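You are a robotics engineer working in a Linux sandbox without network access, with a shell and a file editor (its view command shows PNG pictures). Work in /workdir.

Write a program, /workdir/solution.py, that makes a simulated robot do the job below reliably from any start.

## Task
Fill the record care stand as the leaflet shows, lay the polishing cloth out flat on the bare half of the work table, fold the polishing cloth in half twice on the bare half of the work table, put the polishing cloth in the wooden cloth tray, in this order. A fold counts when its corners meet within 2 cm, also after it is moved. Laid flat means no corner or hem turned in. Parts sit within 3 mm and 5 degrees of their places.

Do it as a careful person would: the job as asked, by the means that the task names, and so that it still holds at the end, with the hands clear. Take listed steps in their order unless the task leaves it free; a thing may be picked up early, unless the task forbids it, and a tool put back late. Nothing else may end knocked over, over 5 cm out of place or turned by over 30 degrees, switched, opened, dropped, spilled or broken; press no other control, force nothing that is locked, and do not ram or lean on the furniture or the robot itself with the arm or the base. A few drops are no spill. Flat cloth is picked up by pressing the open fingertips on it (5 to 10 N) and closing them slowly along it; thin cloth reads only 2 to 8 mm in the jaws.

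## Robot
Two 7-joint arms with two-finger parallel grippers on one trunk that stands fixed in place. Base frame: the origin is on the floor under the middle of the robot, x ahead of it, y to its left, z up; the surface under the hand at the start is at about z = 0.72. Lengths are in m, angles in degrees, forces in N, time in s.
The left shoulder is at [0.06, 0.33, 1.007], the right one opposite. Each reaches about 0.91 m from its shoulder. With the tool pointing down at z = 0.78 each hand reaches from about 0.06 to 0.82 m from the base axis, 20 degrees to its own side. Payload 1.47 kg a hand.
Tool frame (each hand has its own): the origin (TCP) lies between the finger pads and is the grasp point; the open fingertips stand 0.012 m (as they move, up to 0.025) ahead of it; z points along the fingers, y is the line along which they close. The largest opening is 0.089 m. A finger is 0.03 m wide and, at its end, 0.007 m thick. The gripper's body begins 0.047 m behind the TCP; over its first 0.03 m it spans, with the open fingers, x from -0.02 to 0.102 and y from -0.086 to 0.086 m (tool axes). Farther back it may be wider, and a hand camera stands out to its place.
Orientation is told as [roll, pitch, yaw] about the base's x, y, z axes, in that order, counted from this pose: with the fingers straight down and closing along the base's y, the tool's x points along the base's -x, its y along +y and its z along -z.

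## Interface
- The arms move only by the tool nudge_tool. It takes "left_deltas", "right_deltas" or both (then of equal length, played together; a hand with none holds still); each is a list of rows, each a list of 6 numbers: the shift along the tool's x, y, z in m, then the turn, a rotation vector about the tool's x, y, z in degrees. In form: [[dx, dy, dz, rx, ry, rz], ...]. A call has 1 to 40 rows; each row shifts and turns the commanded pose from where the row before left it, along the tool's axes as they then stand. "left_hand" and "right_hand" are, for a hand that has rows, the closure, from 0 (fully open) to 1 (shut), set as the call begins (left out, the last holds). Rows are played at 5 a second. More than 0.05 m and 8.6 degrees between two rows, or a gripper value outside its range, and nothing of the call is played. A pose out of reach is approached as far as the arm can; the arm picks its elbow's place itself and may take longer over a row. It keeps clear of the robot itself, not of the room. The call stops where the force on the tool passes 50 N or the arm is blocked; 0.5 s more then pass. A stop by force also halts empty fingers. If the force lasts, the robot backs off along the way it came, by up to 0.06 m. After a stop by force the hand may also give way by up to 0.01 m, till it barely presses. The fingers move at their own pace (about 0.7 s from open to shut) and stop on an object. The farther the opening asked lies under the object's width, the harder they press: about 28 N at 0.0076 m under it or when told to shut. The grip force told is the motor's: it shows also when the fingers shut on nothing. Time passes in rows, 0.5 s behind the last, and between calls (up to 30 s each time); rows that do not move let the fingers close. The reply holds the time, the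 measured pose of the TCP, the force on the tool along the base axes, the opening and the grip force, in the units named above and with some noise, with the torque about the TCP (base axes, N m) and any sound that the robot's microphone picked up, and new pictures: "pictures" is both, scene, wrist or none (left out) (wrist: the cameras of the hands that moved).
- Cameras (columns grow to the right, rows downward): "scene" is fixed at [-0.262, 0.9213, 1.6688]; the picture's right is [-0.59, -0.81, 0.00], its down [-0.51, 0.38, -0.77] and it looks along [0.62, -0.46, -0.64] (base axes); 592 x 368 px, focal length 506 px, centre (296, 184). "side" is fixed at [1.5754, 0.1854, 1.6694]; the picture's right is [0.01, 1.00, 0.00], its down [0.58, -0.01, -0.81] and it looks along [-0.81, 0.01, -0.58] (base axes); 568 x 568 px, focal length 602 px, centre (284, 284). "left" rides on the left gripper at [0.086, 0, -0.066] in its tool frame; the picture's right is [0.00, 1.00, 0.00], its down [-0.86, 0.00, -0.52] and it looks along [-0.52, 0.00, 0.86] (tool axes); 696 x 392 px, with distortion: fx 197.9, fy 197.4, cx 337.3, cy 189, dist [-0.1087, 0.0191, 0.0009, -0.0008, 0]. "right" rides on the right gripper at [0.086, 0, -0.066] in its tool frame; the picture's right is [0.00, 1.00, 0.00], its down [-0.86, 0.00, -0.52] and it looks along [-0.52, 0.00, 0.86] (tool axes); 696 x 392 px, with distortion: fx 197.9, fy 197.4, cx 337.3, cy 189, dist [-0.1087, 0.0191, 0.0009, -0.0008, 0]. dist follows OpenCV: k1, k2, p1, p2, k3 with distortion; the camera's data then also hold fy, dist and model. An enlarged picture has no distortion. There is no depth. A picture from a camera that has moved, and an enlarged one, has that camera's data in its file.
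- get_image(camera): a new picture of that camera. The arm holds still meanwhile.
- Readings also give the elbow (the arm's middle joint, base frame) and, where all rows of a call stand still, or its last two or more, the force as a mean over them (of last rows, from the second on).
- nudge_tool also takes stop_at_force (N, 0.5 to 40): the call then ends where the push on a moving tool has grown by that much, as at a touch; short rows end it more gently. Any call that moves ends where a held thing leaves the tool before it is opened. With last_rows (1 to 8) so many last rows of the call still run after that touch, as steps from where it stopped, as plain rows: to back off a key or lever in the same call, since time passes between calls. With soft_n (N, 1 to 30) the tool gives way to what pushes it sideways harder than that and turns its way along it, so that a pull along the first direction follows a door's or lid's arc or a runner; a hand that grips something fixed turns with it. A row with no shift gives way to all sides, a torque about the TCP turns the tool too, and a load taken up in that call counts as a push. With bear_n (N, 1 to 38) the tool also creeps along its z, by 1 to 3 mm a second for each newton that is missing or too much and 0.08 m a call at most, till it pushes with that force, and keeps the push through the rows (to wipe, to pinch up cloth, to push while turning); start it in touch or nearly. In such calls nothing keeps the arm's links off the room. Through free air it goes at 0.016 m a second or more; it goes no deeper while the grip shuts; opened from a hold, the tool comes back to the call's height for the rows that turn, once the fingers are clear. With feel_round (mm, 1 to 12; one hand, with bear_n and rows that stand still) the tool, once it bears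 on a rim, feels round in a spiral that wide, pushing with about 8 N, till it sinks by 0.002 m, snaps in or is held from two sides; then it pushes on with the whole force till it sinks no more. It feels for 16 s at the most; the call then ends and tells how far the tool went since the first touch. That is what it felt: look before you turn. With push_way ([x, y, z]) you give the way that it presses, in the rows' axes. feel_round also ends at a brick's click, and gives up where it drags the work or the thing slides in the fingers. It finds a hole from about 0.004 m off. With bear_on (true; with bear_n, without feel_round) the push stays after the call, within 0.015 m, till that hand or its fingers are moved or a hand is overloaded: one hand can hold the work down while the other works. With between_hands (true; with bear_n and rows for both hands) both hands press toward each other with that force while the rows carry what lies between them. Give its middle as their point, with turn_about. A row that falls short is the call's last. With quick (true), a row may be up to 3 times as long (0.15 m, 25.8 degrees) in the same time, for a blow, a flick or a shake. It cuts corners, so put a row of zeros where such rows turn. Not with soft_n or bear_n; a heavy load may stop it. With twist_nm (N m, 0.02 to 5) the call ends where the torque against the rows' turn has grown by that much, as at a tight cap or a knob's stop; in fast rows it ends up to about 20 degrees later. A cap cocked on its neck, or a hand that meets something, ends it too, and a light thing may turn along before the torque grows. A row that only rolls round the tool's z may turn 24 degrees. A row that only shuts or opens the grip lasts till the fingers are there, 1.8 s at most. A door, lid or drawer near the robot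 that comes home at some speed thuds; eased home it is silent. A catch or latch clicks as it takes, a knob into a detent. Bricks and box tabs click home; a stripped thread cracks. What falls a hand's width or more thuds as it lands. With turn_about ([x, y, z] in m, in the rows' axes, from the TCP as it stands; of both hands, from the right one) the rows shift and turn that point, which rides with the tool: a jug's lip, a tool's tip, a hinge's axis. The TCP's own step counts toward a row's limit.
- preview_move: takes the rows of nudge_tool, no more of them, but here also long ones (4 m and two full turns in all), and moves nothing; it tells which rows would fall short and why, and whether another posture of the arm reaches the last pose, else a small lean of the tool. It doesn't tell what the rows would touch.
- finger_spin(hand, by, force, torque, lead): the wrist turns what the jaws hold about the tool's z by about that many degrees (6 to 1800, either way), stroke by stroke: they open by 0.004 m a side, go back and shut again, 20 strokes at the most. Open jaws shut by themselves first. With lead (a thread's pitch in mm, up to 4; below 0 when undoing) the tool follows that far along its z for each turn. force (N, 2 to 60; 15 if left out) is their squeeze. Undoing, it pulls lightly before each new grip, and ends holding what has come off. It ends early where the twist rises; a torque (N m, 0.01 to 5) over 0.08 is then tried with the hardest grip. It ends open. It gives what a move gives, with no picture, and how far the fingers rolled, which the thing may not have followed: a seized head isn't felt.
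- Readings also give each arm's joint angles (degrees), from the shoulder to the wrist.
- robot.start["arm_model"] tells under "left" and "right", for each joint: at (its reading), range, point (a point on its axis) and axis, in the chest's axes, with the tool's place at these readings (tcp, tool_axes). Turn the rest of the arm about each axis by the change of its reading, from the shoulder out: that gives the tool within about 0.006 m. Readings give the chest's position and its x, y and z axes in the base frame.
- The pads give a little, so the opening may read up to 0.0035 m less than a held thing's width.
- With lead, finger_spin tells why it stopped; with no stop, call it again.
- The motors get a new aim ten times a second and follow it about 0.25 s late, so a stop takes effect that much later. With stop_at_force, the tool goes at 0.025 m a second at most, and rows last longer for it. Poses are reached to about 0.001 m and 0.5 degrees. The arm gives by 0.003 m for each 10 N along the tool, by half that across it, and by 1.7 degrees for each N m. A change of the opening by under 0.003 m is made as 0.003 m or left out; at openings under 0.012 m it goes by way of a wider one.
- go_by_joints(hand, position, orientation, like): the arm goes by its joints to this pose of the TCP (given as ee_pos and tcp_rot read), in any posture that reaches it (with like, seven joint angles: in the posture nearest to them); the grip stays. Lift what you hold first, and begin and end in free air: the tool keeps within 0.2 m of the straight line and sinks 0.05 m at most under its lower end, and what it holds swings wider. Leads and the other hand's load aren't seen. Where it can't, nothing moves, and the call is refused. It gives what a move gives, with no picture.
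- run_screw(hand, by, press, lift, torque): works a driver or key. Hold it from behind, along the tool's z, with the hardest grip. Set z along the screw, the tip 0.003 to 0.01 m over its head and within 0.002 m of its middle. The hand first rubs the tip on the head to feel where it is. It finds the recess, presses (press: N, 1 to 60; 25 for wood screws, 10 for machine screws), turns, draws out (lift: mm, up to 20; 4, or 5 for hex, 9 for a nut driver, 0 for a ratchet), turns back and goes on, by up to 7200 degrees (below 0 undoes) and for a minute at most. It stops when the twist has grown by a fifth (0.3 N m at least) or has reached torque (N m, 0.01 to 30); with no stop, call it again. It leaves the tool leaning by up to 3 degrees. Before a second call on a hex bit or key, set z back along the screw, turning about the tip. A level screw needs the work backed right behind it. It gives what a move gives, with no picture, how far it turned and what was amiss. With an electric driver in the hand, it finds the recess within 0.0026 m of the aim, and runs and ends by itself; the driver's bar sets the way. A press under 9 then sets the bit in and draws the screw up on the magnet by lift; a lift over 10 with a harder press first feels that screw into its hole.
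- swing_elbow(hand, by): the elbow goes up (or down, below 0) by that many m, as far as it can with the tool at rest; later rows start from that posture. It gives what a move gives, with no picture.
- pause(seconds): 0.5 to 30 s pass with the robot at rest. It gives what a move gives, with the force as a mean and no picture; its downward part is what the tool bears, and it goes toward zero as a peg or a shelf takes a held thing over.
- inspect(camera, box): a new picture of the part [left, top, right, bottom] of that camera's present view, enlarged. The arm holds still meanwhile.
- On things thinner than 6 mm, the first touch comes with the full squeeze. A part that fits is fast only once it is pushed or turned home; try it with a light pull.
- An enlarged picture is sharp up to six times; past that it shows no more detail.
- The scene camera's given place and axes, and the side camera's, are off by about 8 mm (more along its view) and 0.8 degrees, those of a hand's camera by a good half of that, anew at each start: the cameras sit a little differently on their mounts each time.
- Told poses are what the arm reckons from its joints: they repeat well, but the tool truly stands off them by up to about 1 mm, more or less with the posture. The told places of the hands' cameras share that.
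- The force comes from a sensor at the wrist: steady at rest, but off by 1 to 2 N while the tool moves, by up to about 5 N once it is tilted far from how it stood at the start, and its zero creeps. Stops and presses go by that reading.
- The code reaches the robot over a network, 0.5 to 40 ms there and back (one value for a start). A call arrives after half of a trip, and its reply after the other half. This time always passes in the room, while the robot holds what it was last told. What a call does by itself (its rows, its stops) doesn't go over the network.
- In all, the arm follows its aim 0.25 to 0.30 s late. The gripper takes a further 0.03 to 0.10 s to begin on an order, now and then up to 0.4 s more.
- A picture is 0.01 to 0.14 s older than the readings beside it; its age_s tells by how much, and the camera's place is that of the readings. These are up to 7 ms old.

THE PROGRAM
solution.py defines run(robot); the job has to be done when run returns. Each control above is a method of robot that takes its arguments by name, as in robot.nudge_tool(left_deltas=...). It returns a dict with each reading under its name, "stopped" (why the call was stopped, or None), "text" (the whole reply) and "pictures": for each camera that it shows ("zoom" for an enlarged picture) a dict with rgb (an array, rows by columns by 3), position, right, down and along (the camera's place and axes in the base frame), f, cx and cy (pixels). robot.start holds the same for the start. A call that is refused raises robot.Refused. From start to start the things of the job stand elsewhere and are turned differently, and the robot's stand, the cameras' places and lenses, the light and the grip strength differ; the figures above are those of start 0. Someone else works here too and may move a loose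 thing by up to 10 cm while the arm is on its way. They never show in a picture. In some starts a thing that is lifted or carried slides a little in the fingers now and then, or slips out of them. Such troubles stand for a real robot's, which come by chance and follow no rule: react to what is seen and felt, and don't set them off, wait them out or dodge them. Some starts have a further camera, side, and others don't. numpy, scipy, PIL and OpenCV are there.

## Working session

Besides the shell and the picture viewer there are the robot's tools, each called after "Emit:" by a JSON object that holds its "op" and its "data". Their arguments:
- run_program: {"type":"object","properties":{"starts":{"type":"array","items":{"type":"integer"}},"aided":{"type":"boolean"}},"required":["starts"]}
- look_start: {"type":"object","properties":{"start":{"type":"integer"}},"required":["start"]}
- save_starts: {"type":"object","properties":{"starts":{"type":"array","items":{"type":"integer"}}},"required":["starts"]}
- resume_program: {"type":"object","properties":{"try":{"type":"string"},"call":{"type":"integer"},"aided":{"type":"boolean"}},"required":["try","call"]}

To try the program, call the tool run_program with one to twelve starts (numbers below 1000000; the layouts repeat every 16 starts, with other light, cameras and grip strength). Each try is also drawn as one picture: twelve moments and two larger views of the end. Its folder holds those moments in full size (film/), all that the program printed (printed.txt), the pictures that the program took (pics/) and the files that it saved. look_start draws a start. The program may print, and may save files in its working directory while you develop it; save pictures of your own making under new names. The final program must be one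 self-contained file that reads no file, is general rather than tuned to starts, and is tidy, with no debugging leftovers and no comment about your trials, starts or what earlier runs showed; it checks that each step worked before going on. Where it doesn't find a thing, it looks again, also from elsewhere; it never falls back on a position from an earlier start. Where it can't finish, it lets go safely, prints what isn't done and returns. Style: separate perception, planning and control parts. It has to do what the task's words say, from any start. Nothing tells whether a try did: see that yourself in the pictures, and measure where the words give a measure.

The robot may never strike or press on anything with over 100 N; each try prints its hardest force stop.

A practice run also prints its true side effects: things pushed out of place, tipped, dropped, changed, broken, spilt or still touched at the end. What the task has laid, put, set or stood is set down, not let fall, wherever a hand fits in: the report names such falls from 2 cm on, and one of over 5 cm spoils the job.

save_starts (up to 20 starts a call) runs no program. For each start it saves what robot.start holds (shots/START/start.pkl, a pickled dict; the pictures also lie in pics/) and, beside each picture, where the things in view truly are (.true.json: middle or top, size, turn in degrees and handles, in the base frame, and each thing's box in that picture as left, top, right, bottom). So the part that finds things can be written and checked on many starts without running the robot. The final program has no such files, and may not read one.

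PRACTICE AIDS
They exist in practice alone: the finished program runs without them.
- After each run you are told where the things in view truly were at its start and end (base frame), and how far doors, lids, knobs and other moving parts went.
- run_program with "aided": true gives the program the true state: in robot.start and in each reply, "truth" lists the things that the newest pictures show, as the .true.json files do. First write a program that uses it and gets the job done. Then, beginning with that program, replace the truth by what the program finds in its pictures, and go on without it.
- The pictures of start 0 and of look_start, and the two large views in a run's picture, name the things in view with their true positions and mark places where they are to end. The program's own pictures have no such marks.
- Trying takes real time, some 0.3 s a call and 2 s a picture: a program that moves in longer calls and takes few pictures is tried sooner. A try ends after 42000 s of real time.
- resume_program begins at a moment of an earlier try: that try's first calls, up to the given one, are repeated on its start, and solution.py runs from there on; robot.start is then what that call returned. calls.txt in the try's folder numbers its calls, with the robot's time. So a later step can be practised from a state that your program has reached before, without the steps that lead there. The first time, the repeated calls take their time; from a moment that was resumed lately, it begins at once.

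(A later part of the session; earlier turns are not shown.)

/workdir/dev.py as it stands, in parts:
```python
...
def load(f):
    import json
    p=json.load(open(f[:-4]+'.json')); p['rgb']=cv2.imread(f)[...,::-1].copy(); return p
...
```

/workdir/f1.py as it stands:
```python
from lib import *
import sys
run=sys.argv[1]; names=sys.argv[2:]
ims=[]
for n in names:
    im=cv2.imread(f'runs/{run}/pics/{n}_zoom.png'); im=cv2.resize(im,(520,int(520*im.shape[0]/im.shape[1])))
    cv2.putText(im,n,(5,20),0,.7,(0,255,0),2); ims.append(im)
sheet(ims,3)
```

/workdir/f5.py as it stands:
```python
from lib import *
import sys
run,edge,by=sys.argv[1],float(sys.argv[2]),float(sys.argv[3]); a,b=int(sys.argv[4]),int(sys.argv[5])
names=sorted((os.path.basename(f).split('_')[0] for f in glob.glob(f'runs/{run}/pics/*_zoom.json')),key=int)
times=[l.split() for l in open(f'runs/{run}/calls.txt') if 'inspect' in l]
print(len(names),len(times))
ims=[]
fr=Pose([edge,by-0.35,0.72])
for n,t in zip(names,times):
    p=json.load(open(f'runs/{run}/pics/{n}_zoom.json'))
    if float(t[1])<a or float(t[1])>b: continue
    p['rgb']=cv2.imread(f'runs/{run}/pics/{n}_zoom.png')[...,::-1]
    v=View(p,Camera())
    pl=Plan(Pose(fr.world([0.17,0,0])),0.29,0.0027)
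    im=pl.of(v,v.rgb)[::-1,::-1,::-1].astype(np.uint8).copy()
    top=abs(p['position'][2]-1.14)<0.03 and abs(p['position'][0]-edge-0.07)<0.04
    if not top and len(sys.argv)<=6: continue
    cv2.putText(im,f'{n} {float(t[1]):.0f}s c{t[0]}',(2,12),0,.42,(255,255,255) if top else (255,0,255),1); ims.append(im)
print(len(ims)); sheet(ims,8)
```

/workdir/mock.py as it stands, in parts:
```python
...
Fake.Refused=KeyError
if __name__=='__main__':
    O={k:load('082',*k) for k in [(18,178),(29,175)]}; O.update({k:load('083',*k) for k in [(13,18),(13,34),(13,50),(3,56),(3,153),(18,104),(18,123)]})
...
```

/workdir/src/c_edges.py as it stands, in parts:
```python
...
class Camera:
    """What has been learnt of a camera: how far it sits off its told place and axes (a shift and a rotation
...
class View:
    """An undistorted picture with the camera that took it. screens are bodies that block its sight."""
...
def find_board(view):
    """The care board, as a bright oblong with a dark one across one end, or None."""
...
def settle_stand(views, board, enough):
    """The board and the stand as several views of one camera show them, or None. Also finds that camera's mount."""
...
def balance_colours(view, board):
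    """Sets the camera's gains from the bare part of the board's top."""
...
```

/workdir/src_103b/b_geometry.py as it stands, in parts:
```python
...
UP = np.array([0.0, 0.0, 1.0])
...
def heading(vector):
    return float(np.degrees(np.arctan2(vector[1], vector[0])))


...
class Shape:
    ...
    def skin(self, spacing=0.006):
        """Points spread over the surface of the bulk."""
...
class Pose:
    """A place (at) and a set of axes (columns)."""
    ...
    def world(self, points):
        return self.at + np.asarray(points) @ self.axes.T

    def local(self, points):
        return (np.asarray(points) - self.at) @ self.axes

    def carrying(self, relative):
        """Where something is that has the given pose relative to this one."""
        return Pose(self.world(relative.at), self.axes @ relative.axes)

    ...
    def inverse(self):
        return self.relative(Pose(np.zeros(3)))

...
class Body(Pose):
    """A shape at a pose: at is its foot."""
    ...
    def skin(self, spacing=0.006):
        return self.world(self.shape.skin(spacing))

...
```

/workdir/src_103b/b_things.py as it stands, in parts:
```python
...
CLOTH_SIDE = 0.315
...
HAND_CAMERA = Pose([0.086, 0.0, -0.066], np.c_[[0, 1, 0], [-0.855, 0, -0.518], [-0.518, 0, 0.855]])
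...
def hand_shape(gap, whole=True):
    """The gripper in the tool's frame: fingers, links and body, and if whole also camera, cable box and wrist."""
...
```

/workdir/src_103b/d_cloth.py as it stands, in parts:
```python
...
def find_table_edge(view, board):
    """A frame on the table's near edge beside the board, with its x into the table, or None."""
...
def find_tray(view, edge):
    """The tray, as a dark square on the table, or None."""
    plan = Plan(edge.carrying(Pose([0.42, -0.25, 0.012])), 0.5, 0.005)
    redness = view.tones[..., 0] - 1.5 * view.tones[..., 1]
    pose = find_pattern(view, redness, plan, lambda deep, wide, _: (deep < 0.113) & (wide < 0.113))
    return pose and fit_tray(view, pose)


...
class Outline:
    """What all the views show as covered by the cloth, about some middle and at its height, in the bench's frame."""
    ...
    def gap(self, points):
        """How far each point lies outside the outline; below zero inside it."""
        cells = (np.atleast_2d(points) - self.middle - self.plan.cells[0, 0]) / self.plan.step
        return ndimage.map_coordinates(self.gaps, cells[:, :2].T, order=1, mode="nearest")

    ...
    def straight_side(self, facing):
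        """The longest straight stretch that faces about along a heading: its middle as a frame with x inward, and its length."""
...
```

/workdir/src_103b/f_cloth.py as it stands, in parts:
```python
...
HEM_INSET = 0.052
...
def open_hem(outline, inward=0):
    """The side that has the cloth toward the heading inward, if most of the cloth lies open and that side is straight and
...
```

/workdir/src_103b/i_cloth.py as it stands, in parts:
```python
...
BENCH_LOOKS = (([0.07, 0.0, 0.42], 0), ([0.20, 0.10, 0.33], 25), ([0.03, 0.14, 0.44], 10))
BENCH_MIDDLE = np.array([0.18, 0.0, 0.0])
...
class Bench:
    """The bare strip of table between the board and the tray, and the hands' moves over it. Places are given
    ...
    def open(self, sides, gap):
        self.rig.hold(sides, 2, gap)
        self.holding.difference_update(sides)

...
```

View /workdir/v/a.png

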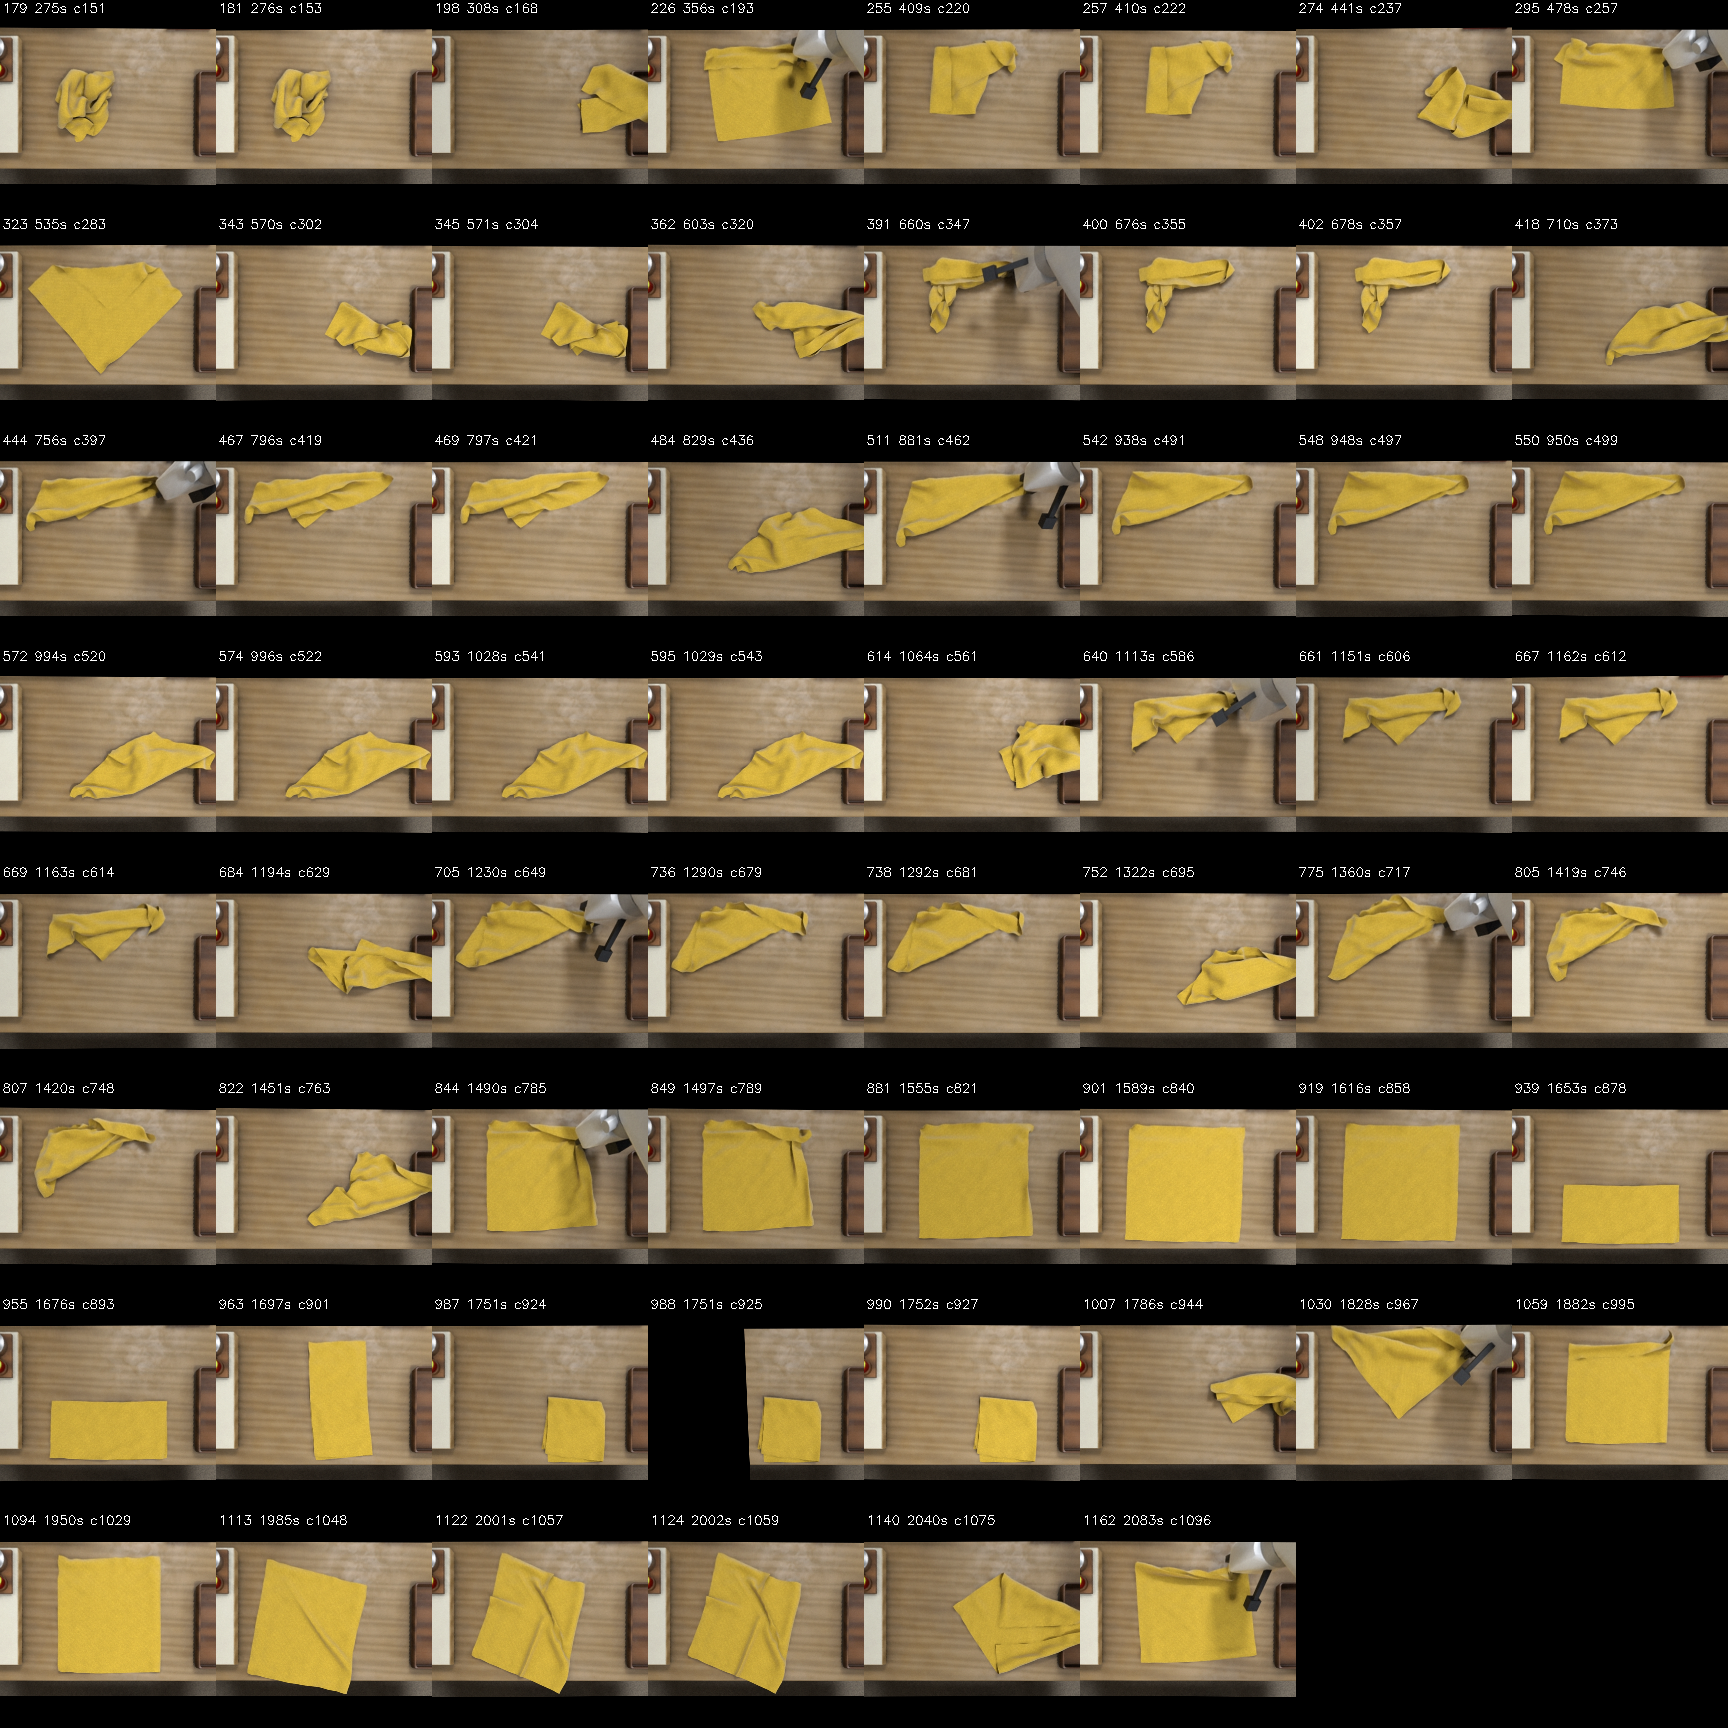

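```bash
cd /workdir; cat src/f_cloth.py
```

```text
# ======================================================================================
# Planning: where to pinch the cloth and how to lead it
# ======================================================================================

HALF = CLOTH_SIDE / 2
AHEAD, LEFTWARD = np.eye(3)[:2]
CORNERS = np.array([[-1, -1, 0], [1, -1, 0], [1, 1, 0], [-1, 1, 0]], float)
HEM_INSET = 0.052
SIDE_INSET = 0.028
CREASE_OPENING = 0.046
RIDGE_DRAW = 0.04
EDGE_OPENING = 0.034
PINCH_FORCE = 10
IRON_INSETS = ((0.05, 0.028), (0.023, 0.023), (0.014, 0.014), (0.006, 0.006))
NEAT_WITHIN = 0.0065
FLAT_WITHIN = 0.0105
MOST_UNEVEN = 0.034
SIZES = ((CLOTH_SIDE, CLOTH_SIDE), (HALF, CLOTH_SIDE), (HALF, HALF))
LAYS = ("lift", "swing", "turn")

# Stances are the yaws of hands that work side by side: with their cameras inward, both to the right, or outward.
WIDE = {"left": 90, "right": -90}
NARROW = {"left": 90, "right": 90}
CLOSE = {"left": -90, "right": 90}
LEAST_SPANS = ((WIDE, 0.257), (NARROW, 0.207))


def fingertips(pose, gap=0.0):
    return pose.at + fingertip_reach(gap) * pose.axes[:, 2]


def tip_pose(side, tip, axes):
    """The pose of the tool that has its shut fingertips at tip, leaning as much as the arm needs."""
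    for _ in range(2):
        axes = within_reach(side, Pose(tip - fingertip_reach(0.0) * axes[:, 2], axes)).axes
    return Pose(tip - fingertip_reach(0.0) * axes[:, 2], axes)


def pinch_pose(side, point, closing, opening, turn=100, obstacles=()):
    """The pose that has both open fingertips level at a point, closing along a heading, or None.
    Of the two ways round, it takes the one whose wrist is turned nearest to turn."""
    skin = hand_shape(opening).skin(0.015)
    for lean in range(0, 21, 2):
        tip = point + UP * 0.015 * np.sin(np.radians(lean))
        leaning = [tool_axes(0, pitch, yaw) for pitch in (-lean, lean) for yaw in (closing - 90, closing + 90)]
        poses = [Pose(tip - fingertip_reach(opening) * axes[:, 2], axes) for axes in leaning]
        for pose in sorted(poses, key=lambda pose: abs(wrist_turn(side, pose) - turn)):
            if (all(reachable(side, pose.shifted(UP * rise), MOST_TURN) for rise in (0, 0.05))
                    and (clearances(pose.world(skin), obstacles) > 0.012).all()):
                return pose
    return None


def press_pose(side, frame, point):
    """The pose that has the shut fingertips on the table at a point of the frame, leaning so that their whole width bears."""
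    point = np.maximum(point, [0.008, -np.inf, 0])
    for lean in range(41):
        axes = turned(LEFTWARD * -np.radians(lean)) @ tool_axes(0, 0, WIDE[side])
        pose = frame.carrying(Pose(point + UP * 0.007 * np.sin(np.radians(lean)) - fingertip_reach(0.0) * axes[:, 2], axes))
        if stretch(side, pose) < ARM_LENGTH - 0.008:
            break
    return pose


def upright(side, pose, tip):
    """Axes with the fingers straight down and as near to the pose's yaw as the wrist allows at tip."""
    turn = wrist_turn(side, pose) + SIDES[side] * wrapped(heading(pose.at - SHOULDERS[side]) - heading(tip - SHOULDERS[side]))
    return tool_axes(0, 0, yaw_for(side, tip, np.clip(turn, 15, MOST_TURN)))


def side_gaps(outline, oblong, size, corner_margin=0.02):
    """For the near, right, far and left side of an oblong, how far points along it lie outside the outline."""
    corners = oblong.world(CORNERS * [*size, 0] / 2)
    gaps = []
    for a, b in zip(np.roll(corners, 1, axis=0), corners):
        gaps.append(outline.gap(np.linspace(a + corner_margin * unit(b - a), b - corner_margin * unit(b - a), 40)))
    return np.array(gaps)


def open_hem(outline, inward=0):
    """The side that has the cloth toward the heading inward, if most of the cloth lies open and that side is straight and
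    long enough for both hands: a frame on it with x inward, and the room that there is along it for two pinches. Else None."""
    side, length = outline.straight_side(inward + 180)
    places = np.arange(0.019 - length / 2, length / 2 - 0.019, 0.001)
    pads = [side.world([[HEM_INSET + x, place, 0] for x in (-0.027, 0.027)]) for place in places]
    places = places[[outline.gap(pair).max() < -0.01 for pair in pads]]
    if (outline.area < 0.53 * CLOTH_SIDE ** 2 or length > 0.34 or abs(heading(side.axes[:, 0]) - inward) > 32
            or len(places) < 1000 * LEAST_SPANS[-1][1] or np.abs(places).max() < length / 2 - 0.03):
        return None
    return side.carrying(Pose(LEFTWARD * (places[0] + places[-1]) / 2)), np.ptp(places)


def paired_pinches(frame, line, span, stance):
    """Poses for both hands that pinch across a line so far apart, or None. line is its middle, with y along it."""
    poses = {}
    for side, sign in SIDES.items():
        place = line.carrying(Pose(sign * span / 2 * LEFTWARD))
        wish = frame.carrying(place).carrying(Pose(np.zeros(3), tool_axes(0, 0, stance[side])))
        poses[side] = pinch_pose(side, wish.at, heading(frame.axes @ line.axes[:, 0]), CREASE_OPENING, wrist_turn(side, wish))
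        if not poses[side] or np.linalg.norm(wish.turn_to(poses[side])) > 45 or place.world(CORNERS * [0.03, 0.015, 0])[:, 0].min() < 0.007:
            return None
    return poses


def near_pinches(frame, outline):
    """Poses for both hands that pinch the near side by its ends, and their stance; or None."""
    found = open_hem(outline)
    if not found:
        return None
    side, room = found
    stance, least = next((choice for choice in LEAST_SPANS if choice[1] <= room), LEAST_SPANS[-1])
    poses = paired_pinches(frame, side.carrying(Pose(AHEAD * HEM_INSET)), max(room - 0.018, least), stance)
    return poses and (poses, stance)


def side_pinches(frame, outline):
    """Poses for both hands that pinch the right side, the left hand at its near end and the right one as far along as
    it reaches; or None."""
    found = open_hem(outline, 90)
    if not found:
        return None
    side, room = found
    for less in np.arange(0.018, room - LEAST_SPANS[-1][1], 0.005):
        poses = paired_pinches(frame, side.carrying(Pose([HEM_INSET, (less - 0.018) / 2, 0])), room - less, NARROW)
        if poses and frame.local(poses["right"].at)[0] < 0.305:
            return poses
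    return None


def leaning_back(side, pose, angle):
    """The pose with the wrist leaning toward its shoulder."""
    hinge = np.cross(unit(at_height(pose.at - SHOULDERS[side], 0)), UP)
    return tip_pose(side, fingertips(pose), turned(hinge * np.radians(angle)) @ pose.axes)


def close_pinch(side, line, place, opening):
    """The pose of a hand that pinches across a line close beside the other hand, at a place along the line's y."""
    axes = tool_axes(0, 0, CLOSE[side])
    return line.carrying(Pose(place * LEFTWARD - fingertip_reach(opening) * axes[:, 2], axes))


def crease_pinch(packet):
    """The right hand's pose for taking the folded cloth by the middle of its last crease: one fingertip bears on
    the cloth just behind the crease, which lifts it, and the other is rolled down to the table before it."""
    axes = turned(LEFTWARD * np.radians(4)) @ tool_axes(0, 0, -90)
    tip = np.array([HALF / 2 - 0.023 + EDGE_OPENING / 2, 0, 0.002])
    return packet.carrying(Pose(tip - fingertip_reach(EDGE_OPENING) * axes[:, 2], axes))


def faults(outline, square):
    """For each of the square's CORNERS, how far the outline strays from it or from the sides next to it."""
    sides = side_gaps(outline, square, SIZES[0])
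    sides = np.maximum(sides + 0.002, -sides - 0.001)
    beside = np.maximum(sides[:, 20:].max(axis=1), np.roll(sides[:, :20].max(axis=1), -1))
    return np.maximum(outline.gap(square.world(CORNERS * HALF)), beside)


def suitable_remedies(outline, square, tried):
    """Yields what may help cloth that doesn't lie flat, the most promising first, given what has been tried.
    Smoothing opens what is tucked under the near hem, ironing a corner that is turned up, and lifting the cloth by a hem
    what hangs opposite. Swinging it round and turning it over bring other faults to those places."""
    lays = [remedy for remedy in tried if remedy in LAYS]
    lately = list(itertools.takewhile(lambda remedy: remedy not in LAYS, reversed(tried)))
    corners = faults(outline, square)
    near, right, far, left = np.percentile(side_gaps(outline, square, SIZES[0]), 70, axis=1) > 0.012
    is_square = corners.max() < 0.045 and abs(heading(square.axes[:, 0])) < 12
    is_dog_eared = is_square and not (near or right or far or left)
    if outline.points[:, 0].min() < 0.001 and tried[-1:] != ["pull"]:
        yield "pull"
    if is_square and corners.max() <= FLAT_WITHIN and tried[-1:] != ["iron"]:
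        yield "iron"
    if is_square and "smooth" not in lately:
        yield "smooth"
    if is_dog_eared and tried[-1:] == ["smooth"]:
        yield "iron"
    if len(lays) < (8 if outline.area > 0.8 * CLOTH_SIDE ** 2 else 4):
        if lays and lays[-1] != "turn":
            if right or left or (is_dog_eared and corners.argmax() % 2):
                yield "swing"
            if is_square or lays[-1] == "swing" or lays[-2:] == ["lift", "lift"]:
                yield "turn"
        yield from ("lift", "swing")


def find_folded(outline, folds, facing):
    """The pose of the cloth if the outline shows it neatly folded so many times, or None. Its x points to the last
    crease, which lies about along the heading facing."""
    oblong = fit_oblong(outline, SIZES[folds], facing)
    sides = side_gaps(outline, oblong, SIZES[folds])
    excess = -(np.median(sides[:2], axis=1) + np.median(sides[2:], axis=1))
    if excess.max() > 0.011 or np.abs(sides).max() > (0.012 if folds == 1 else 0.0095):
        return None
    return oblong if outline.unevenness() < MOST_UNEVEN else None


def lies_in_tray(outline, tray):
    """Whether the outline is that of the neatly folded cloth and lies within the walls of the tray at this pose."""
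    return (np.abs(tray.local(outline.points)[:, :2]).max() < TRAY_ROOM / 2 + 0.003
            and find_folded(outline, 2, heading(tray.axes[:, 0])) is not None)


def lies_at(pose, goal, distance, angle):
    return apart(pose.at, goal.at) < distance and np.linalg.norm(pose.turn_to(goal)) < angle


def grip_pose(side, grip, opening, obstacles):
    """A pose for pinching at a grip, closing as nearly along its x as the arm can, or None."""
    for swerve in (0, 15, -15, 30, -30, 45, -45, 60, -60, 75, -75, 90):
        pose = pinch_pose(side, grip.at, heading(grip.axes[:, 0]) + swerve, opening, obstacles=obstacles)
        if pose is not None and wrist_turn(side, pose) < 250:
            return pose
    return None


def has_footing(points, tray):
    """How far each point lies within the places where fingers can stand: off the tray's rim and the table's edge."""
    points = np.atleast_2d(points)
    off_rim = np.abs(np.abs(tray.local(points)[:, :2]).max(axis=1) - TRAY_ROOM / 2)
    return np.minimum(off_rim - 0.03, points[:, 0] - 0.018)


def middle_grip(outline, tray):
    """The grip that lies deepest in the outline."""
    points = outline.middle + outline.plan.cells[::4, ::4].reshape(-1, 3)
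    return Pose(points[np.minimum(-outline.gap(points), has_footing(points, tray)).argmax()])


def tip_grips(outline, tray, way):
    """Grips by the outline's tips, each with the fingers' opening, beginning with the tip that lies farthest in one way."""
    grips, corners = [], outline.corners()
    for point, inward, angle in sorted(outline.spikes(), key=lambda spike: -spike[0] @ way):
        corner = next((corner for corner in corners if apart(corner.at, point) < 0.02), None)
        depth, opening = (0.025, 0.03) if corner is None else (0.038, 0.038)
        if corner is not None:
            point, inward = corner.at, unit(corner.axes[:, 0] + corner.axes[:, 1])
        for more in (0.0, 0.012):
            grip = Pose(point + (depth + more) * inward, about_up(heading(inward) + 90))
            if angle < 125 and has_footing(grip.at, tray)[0] > 0:
                grips.append((grip, opening + more))
    return grips


def shoulder_grip(outline, held, asides):
    """A grip far from the held point, and far aside from the line to the cloth's end, which is its diagonal.
    There it is near to a corner that shares a hem with the held one. asides are the angles from that line to choose from."""
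    held = at_height(held, 0)
    diagonal = heading(max(outline.points - held, key=np.linalg.norm))
    pads = [[x * (CREASE_OPENING / 2 + 0.004), y, 0] for x in (-1, 0, 1) for y in (0, 0.013)]
    places = itertools.product(np.arange(0.18, 0.291, 0.005), asides)
    for distance, aside in sorted(places, key=lambda place: -150 * place[0] - abs(place[1])):
        grip = Pose(held, about_up(diagonal + aside - 90)).carrying(Pose(LEFTWARD * distance))
        if outline.gap(grip.world(pads)).max() < -0.007 and grip.world(pads)[:, 0].min() > 0.008:
            return grip
    return None
```

```bash
cd /workdir; python f1.py 103_start211 226 963 987 1094 1113 1122; cp v/a.png v/b.png; python - <<'E'
import cv2
im=cv2.imread('/workdir/runs/103_start211/pics/987_zoom.png'); print(im.shape)
E
sed -n '897,928p;1029,1060p' runs/103_start211/calls.txt | paste - - - -
```

```text
(390, 696, 3)
897 1686.8 s nudge_tool	898 1690.6 s nudge_tool	899 1693.0 s nudge_tool	900 1697.1 s nudge_tool
901 1697.2 s inspect	902 1706.1 s nudge_tool	903 1706.9 s nudge_tool	904 1707.0 s inspect
905 1709.0 s nudge_tool	906 1710.8 s nudge_tool	907 1711.8 s nudge_tool	908 1713.0 s nudge_tool
909 1714.1 s nudge_tool	910 1715.3 s nudge_tool	911 1716.7 s nudge_tool	912 1717.8 s nudge_tool
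913 1719.0 s nudge_tool	914 1720.6 s nudge_tool	915 1722.7 s nudge_tool	916 1728.7 s nudge_tool
917 1732.5 s nudge_tool	918 1736.5 s nudge_tool	919 1737.6 s nudge_tool	920 1739.6 s nudge_tool
921 1741.6 s nudge_tool	922 1750.2 s nudge_tool	923 1751.0 s nudge_tool	924 1751.0 s inspect
925 1751.2 s inspect	926 1752.4 s nudge_tool	927 1752.4 s inspect	928 1754.6 s nudge_tool
1029 1949.5 s inspect	1030 1954.3 s nudge_tool	1031 1955.1 s nudge_tool	1032 1956.9 s nudge_tool
1033 1957.8 s nudge_tool	1034 1958.8 s nudge_tool	1035 1961.2 s nudge_tool	1036 1964.0 s nudge_tool
1037 1964.7 s nudge_tool	1038 1966.5 s nudge_tool	1039 1967.5 s nudge_tool	1040 1970.2 s nudge_tool
1041 1971.0 s nudge_tool	1042 1972.8 s nudge_tool	1043 1973.7 s nudge_tool	1044 1975.7 s nudge_tool
1045 1977.9 s nudge_tool	1046 1979.5 s nudge_tool	1047 1984.6 s nudge_tool	1048 1984.7 s inspect
1049 1988.7 s nudge_tool	1050 1989.5 s nudge_tool	1051 1991.2 s nudge_tool	1052 1992.2 s nudge_tool
1053 1993.2 s nudge_tool	1054 1995.2 s nudge_tool	1055 1996.7 s nudge_tool	1056 2000.7 s nudge_tool
1057 2000.7 s inspect	1058 2001.9 s nudge_tool	1059 2002.0 s inspect	1060 2004.3 s nudge_tool
```

View /workdir/v/b.png

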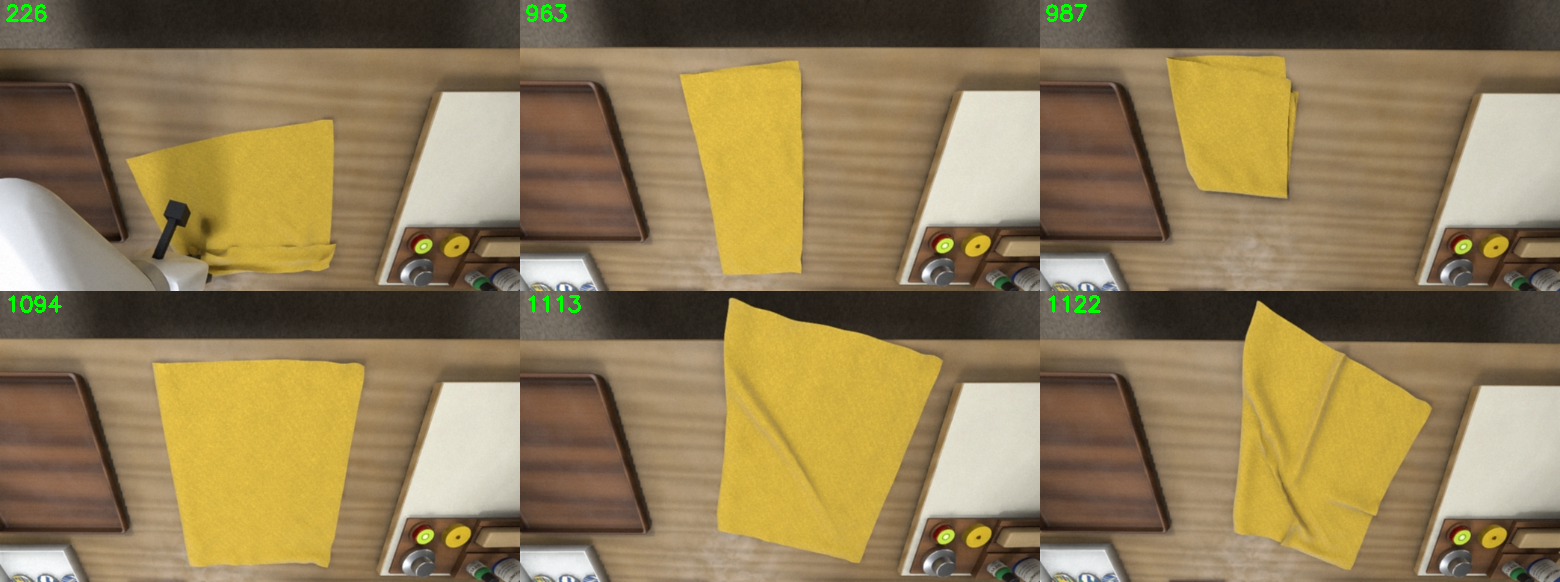

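```bash
cd /workdir; cat src/d_cloth.py; python f5.py 103_start200 .37 .48 200 2200
```

```text
# ======================================================================================
# Perception: the table's edge, the tray and the cloth
# ======================================================================================

def find_table_edge(view, board):
    """A frame on the table's near edge beside the board, with its x into the table, or None."""
    plan = Plan(Pose(at_height(board.world([-0.15, -0.3, 0]), TABLE_Z), board.axes), 0.3, 0.002)
    wood = plan.of(view, 2 * view.tones[..., 0] - view.tones[..., 2])
    known = ndimage.binary_erosion(plan.known(view), iterations=3)
    rise = known * ndimage.gaussian_filter(wood, (1, 2), order=(1, 0))
    rows, columns = np.arange(len(rise)), np.flatnonzero(known.sum(axis=0) > 60)[::3]
    if len(columns) < 30:
        return None
    slopes = np.arange(-0.3, 0.301, 0.01)
    lines = np.round(rows[:, None, None] + slopes[:, None] * (columns - len(rise) // 2)).astype(int)
    merits = np.percentile(rise[np.clip(lines, 0, len(rise) - 1), columns], 40, axis=-1)
    if merits.max() < 0.03:
        return None
    near = np.clip(lines[np.unravel_index(merits.argmax(), merits.shape)] + np.arange(-2, 3)[:, None], 0, len(rise) - 1)
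    weights = np.maximum(rise[near, columns], 0) ** 2
    points = plan.cells[near, columns]
    slope, offset = np.polyfit(points[..., 1].ravel(), points[..., 0].ravel(), 1, w=np.sqrt(weights).ravel())
    return plan.frame.carrying(Pose([offset, 0, 0], about_up(-np.degrees(np.arctan(slope)))))


def fit_tray(view, guess):
    """The tray as the view shows it near a guess, or None."""
    guesses = [Body(TRAY, guess.at, guess.axes @ about_up(turn)) for turn in range(-5, 6)]
    return locate([view], guesses, 0.014, (), 0.35)


def find_tray(view, edge):
    """The tray, as a dark square on the table, or None."""
    plan = Plan(edge.carrying(Pose([0.42, -0.25, 0.012])), 0.5, 0.005)
    redness = view.tones[..., 0] - 1.5 * view.tones[..., 1]
    pose = find_pattern(view, redness, plan, lambda deep, wide, _: (deep < 0.113) & (wide < 0.113))
    return pose and fit_tray(view, pose)


def yellowness(view):
    """How yellow each pixel is, in a measure by which wood and all greys are alike."""
    red, green, blue = np.moveaxis(np.log(cv2.GaussianBlur(view.rgb, (0, 0), 1.0) + 4.0), -1, 0)
    return (green - blue) + 2 * (green - red)


class Outline:
    """What all the views show as covered by the cloth, about some middle and at its height, in the bench's frame."""

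    def __init__(self, views, bench, middle):
        self.middle, self.view = at_height(middle, 0), views[0]
        self.plan = Plan(bench.carrying(Pose(middle)), 0.42, 0.0012)
        seen, bare, self.least_tint = False, False, np.inf
        for view in views:
            tint, known = self.plan.of(view, yellowness(view)), self.plan.known(view)
            if known.any():
                self.least_tint = np.percentile(tint[known], 25) + 0.22
                seen, bare = seen | known, bare | (known & (tint < self.least_tint))
        covered = np.broadcast_to(seen & ~bare, self.plan.cells.shape[:2]).astype(np.uint8)
        covered = cv2.morphologyEx(covered, cv2.MORPH_CLOSE, np.ones((3, 3), np.uint8))
        contours = cv2.findContours(covered, cv2.RETR_EXTERNAL, cv2.CHAIN_APPROX_NONE)[0]
        contour = max(contours, key=cv2.contourArea, default=np.zeros((1, 1, 2), np.int32))
        inside = cv2.drawContours(np.zeros_like(covered), [contour], 0, 1, cv2.FILLED)
        self.area = float(inside.sum()) * self.plan.step ** 2
        self.centre = self.middle + (self.plan.cells[inside > 0].mean(axis=0) if self.area else 0)
        self.gaps = self.plan.step * (cv2.distanceTransform(1 - inside, cv2.DIST_L2, 5) - cv2.distanceTransform(inside, cv2.DIST_L2, 5))
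        self.points = self.evenly_spaced(self.middle + self.plan.cells[contour[:, 0, 1], contour[:, 0, 0]])
        ahead = np.roll(self.points, -5, axis=0) - np.roll(self.points, 5, axis=0)
        self.normals = unit(np.cross(ahead, UP))
        if ((self.points - self.centre) * self.normals).sum() < 0:
            self.points, self.normals = self.points[::-1], -self.normals[::-1]

    @staticmethod
    def evenly_spaced(points):
        """Points 1 mm apart along a closed line."""
        points = ndimage.gaussian_filter1d(points, 1.0, axis=0, mode="wrap")
        lengths = np.r_[0, np.cumsum(np.linalg.norm(np.diff(points, axis=0), axis=1))]
        return np.c_[tuple(np.interp(np.arange(0, lengths[-1] + 1e-4, 0.001), lengths, values) for values in points.T)]

    def gap(self, points):
        """How far each point lies outside the outline; below zero inside it."""
        cells = (np.atleast_2d(points) - self.middle - self.plan.cells[0, 0]) / self.plan.step
        return ndimage.map_coordinates(self.gaps, cells[:, :2].T, order=1, mode="nearest")

    def unevenness(self):
        """How much the shading changes within a finger's width inside the outline, as it does at wrinkles and bulges."""
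        inside = (self.gaps < -0.005).astype(float)
        shade = inside * np.log(self.plan.of(self.view, self.view.rgb[..., :2].mean(axis=-1)) + 4.0)
        fine, coarse = (ndimage.gaussian_filter(shade, blur) / ndimage.gaussian_filter(inside, blur).clip(0.001) for blur in (3.5, 10))
        return float(np.percentile(np.abs(fine - coarse)[self.gaps < -0.012], 98))

    def disagreement(self, view, margin=0.015):
        """The area that a later view shows as covered in a band outside the outline, or as bare well inside it."""
        covered = self.plan.of(view, yellowness(view)) > self.least_tint
        wrong = self.plan.known(view) & np.where(covered, np.abs(self.gaps - 2 * margin) < margin, self.gaps < -margin)
        return float(ndimage.binary_opening(wrong, iterations=3).sum()) * self.plan.step ** 2

    def later_share(self, view, point):
        """What share of the table about a point in the base frame a later view shows as covered."""
        plan = Plan(Pose(point), 0.025, 0.002)
        known = plan.known(view)
        return float((known & (plan.of(view, yellowness(view)) > self.least_tint)).sum() / max(known.sum(), 1))

    def straight_side(self, facing):
        """The longest straight stretch that faces about along a heading: its middle as a frame with x inward, and its length."""
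        best, side = self.points[:0], Pose(self.centre, about_up(facing + 180))
        for yaw in facing + 180 + np.arange(-44, 45, 2):
            points = self.points[self.normals @ about_up(yaw)[:, 0] < -0.87]
            depths = points @ about_up(yaw)[:, 0]
            for depth in depths[::8]:
                if (np.abs(depths - depth) < 0.008).sum() > len(best):
                    best, side = points[np.abs(depths - depth) < 0.008], Pose(self.centre, about_up(yaw))
        if len(best) < 20:
            return side, 0.0
        deep, along, _ = side.local(best).T
        slope, offset = np.polyfit(along, deep, 1)
        middle = (along.min() + along.max()) / 2
        return side.carrying(Pose([offset + slope * middle, middle, 0], about_up(-np.degrees(np.arctan(slope))))), np.ptp(along) + 0.006

    def spikes(self, arm=25):
        """The outline's outward corners, the sharpest first: each as its place, the way inward and its angle."""
        before, after = (unit(np.roll(self.points, shift, axis=0) - self.points) for shift in (arm, -arm))
        angles = np.degrees(np.arctan2(np.cross(after, before)[:, 2], (after * before).sum(axis=1))) % 360
        sharpest = np.flatnonzero((angles == ndimage.minimum_filter1d(angles, 2 * arm + 1, mode="wrap")) & (angles < 140))
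        return [(self.points[k], unit(before[k] + after[k]), angles[k]) for k in sharpest[np.argsort(angles[sharpest])]]

    def corners(self, arm=70, tip=20):
        """The outline's square corners that have straight sides, each as a frame with x and y along those sides."""
        found = []
        for point, _, _ in self.spikes():
            run = np.roll(self.points, -np.linalg.norm(self.points - point, axis=1).argmin(), axis=0)
            after, before = run[tip:arm], run[-arm:-tip]
            if len(run) < 4 * arm:
                break
            axes = about_up(heading(unit(after[-1] - after[0]) + np.cross(unit(before[0] - before[-1]), UP)))
            across = [(before @ axes)[:, 0], (after @ axes)[:, 1]]
            corner = Pose(axes @ [across[0].mean(), across[1].mean(), 0], axes)
            if max(map(np.ptp, across)) < 0.008 and apart(corner.at, point) < 0.02:
                found.append(corner)
        return found


def fit_oblong(outline, size, facing=0.0):
    """The pose of an oblong of this size (along its x and y) that has as much of the outline on its sides as can be.
    Its x lies within 45 degrees of the heading facing."""
    half, best, most = np.array(size) / 2, None, -np.inf
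    places = np.arange(-0.1, 0.1001, 0.002)[:, None]
    for yaw in facing + np.arange(-45, 45, 1.5):
        axes = about_up(yaw)
        points, normals = (outline.points[::4] - outline.centre) @ axes, outline.normals[::4] @ axes
        shift, merit = np.zeros(3), 0.0
        for k in (0, 1):
            facing = np.where(np.abs(normals[:, k]) > 0.96, np.sign(normals[:, k]), np.nan)
            merits = (np.abs(points[:, k] - places - facing * half[k]) < 0.004).sum(axis=1)
            merits = merits - 0.5 * (np.abs(points[:, k] - places) > half[k] + 0.008).sum(axis=1)
            shift[k], merit = places[merits.argmax(), 0], merit + merits.max()
        if merit > most:
            best, most = Pose(outline.centre + axes @ shift, axes), merit

    def residuals(change):
        pose = best.carrying(Pose([*change[:2], 0], about_up(change[2])))
        misses = np.abs(pose.local(outline.points)[:, :2]) - half
        return misses.max(axis=1), np.ones(len(misses))

    for scale in (0.003, 0.002):
        change = solve(lambda change: (residuals(change)[0] / scale, residuals(change)[1]), np.array([0.005, 0.005, 2.0]), 1.0)
        best = best.carrying(Pose([*change[:2], 0], about_up(change[2])))
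    return best
78 78
32
```

View /workdir/v/a.png

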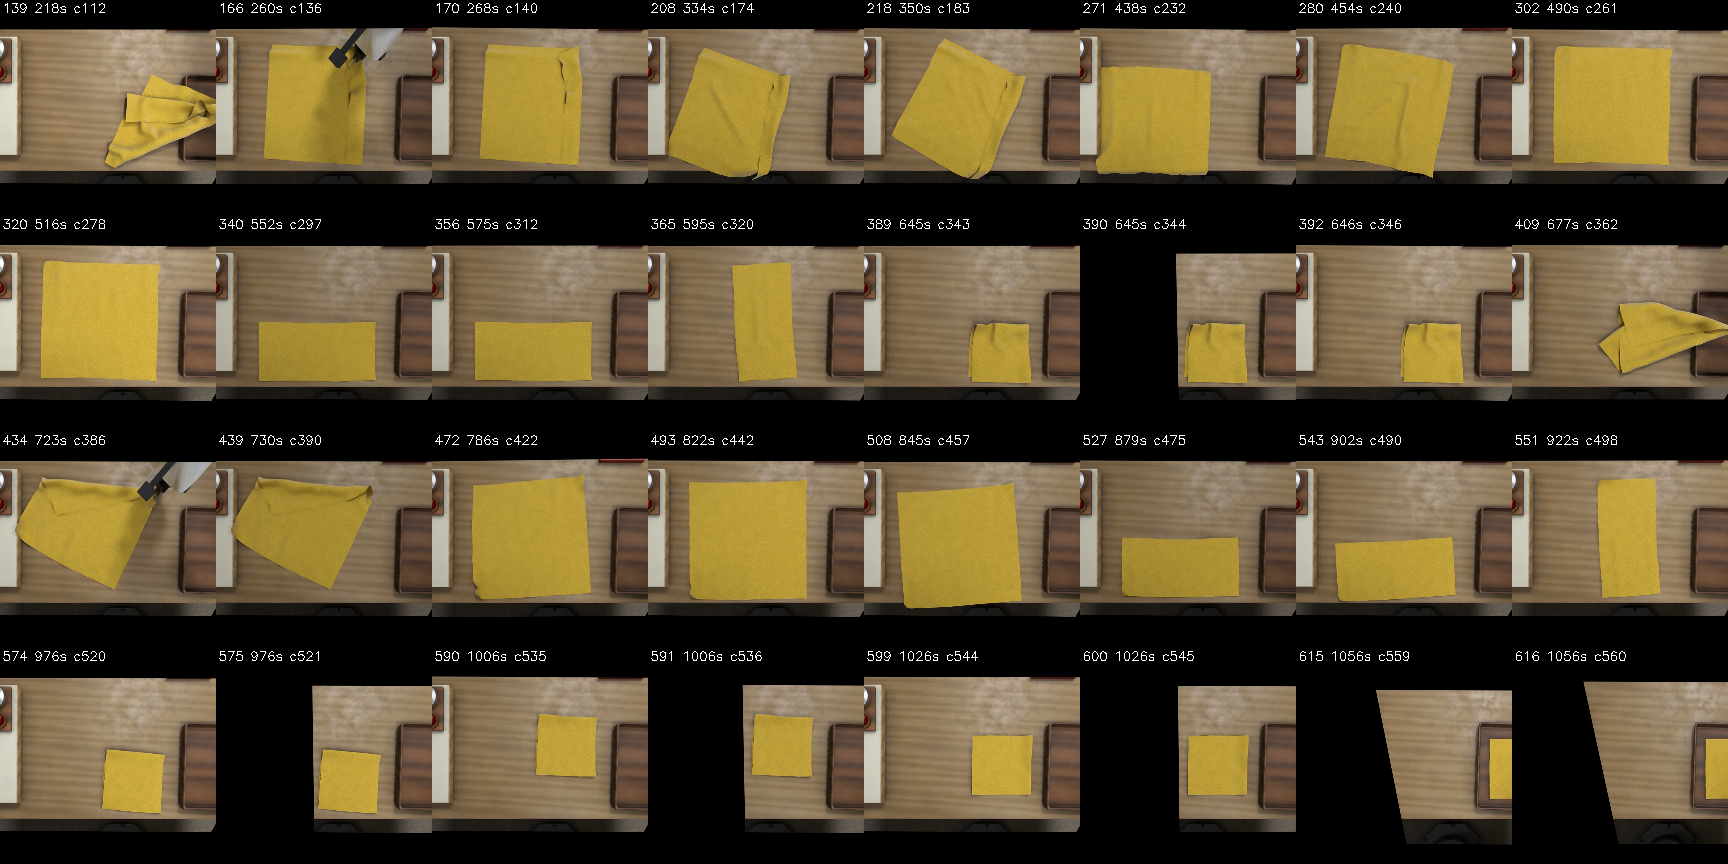

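```bash
cd /workdir; cat > f6.py <<'E'
from lib import *
import sys
from multiprocessing import Pool
def setup(run):
    cam=Camera()
    def V(n,gap=0.089):
        p=json.load(open(f'runs/{run}/pics/{n}_zoom.json')); p['rgb']=cv2.imread(f'runs/{run}/pics/{n}_zoom.png')[...,::-1]
        axes=np.c_[p['right'],p['down'],p['along']]
        tool=Pose(np.array(p['position']),axes).carrying(HAND_CAMERA.inverse())
        return View(p,cam,[Body(hand_shape(gap,False),tool.at,tool.axes)])
    names=sorted((os.path.basename(f).split('_')[0] for f in glob.glob(f'runs/{run}/pics/*_zoom.json')),key=int)
    pos={n:np.array(json.load(open(f'runs/{run}/pics/{n}_zoom.json'))['position']) for n in names}
    board=find_board(V(names[0])); v=V(names[1]); balance_colours(v,board)
    board,stand=settle_stand([V(n) for n in names[2:6]],board,0.6)
    b=Bench(None,board); eye=b.frame.world(BENCH_LOOKS[0][0])
    n0=next((n for n in names[20:] if np.linalg.norm(pos[n]-eye)<0.025),None)
    if n0 is None: return None
    v=V(n0,0); edge=find_table_edge(v,board); b.tray=find_tray(v,edge)
    right,left=edge.local(b.tray.skin(0.05))[:,1].max(),edge.local(board.skin(0.05))[:,1].min()
    b.frame=edge.carrying(Pose([0,(left+right)/2,0]))
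    eye=b.frame.world(BENCH_LOOKS[0][0])
    tops=[n for n in names[names.index(n0)+1:] if np.linalg.norm(pos[n]-eye)<0.025]
    return V,b,tops
if __name__=='__main__':
    V,b,tops=setup(sys.argv[1])
    for n in sys.argv[2:]:
        o=Outline([V(n,0)],b.frame,BENCH_MIDDLE+UP*0.0015)
        side,length=o.straight_side(180)
        places = np.arange(0.019 - length / 2, length / 2 - 0.019, 0.001)
        pads = [side.world([[HEM_INSET + x, place, 0] for x in (-0.027, 0.027)]) for place in places]
        ok = places[[o.gap(pair).max() < -0.01 for pair in pads]]
        print(n,'area',round(o.area/CLOTH_SIDE**2,2),'len',round(length,3),'head',round(heading(side.axes[:,0]),1),'places',len(ok),ok[[0,-1]] if len(ok) else None,'open',open_hem(o) is not None)
E
python f6.py 103_start211 226 295 844
```

```text
226 area 0.71 len 0.314 head 9.5 places 230 [-0.14  0.14] open True
295 area 0.52 len 0.311 head -2.0 places 273 [-0.14  0.14] open False
844 area 0.81 len 0.299 head 3.6 places 262 [-0.13  0.13] open True
```

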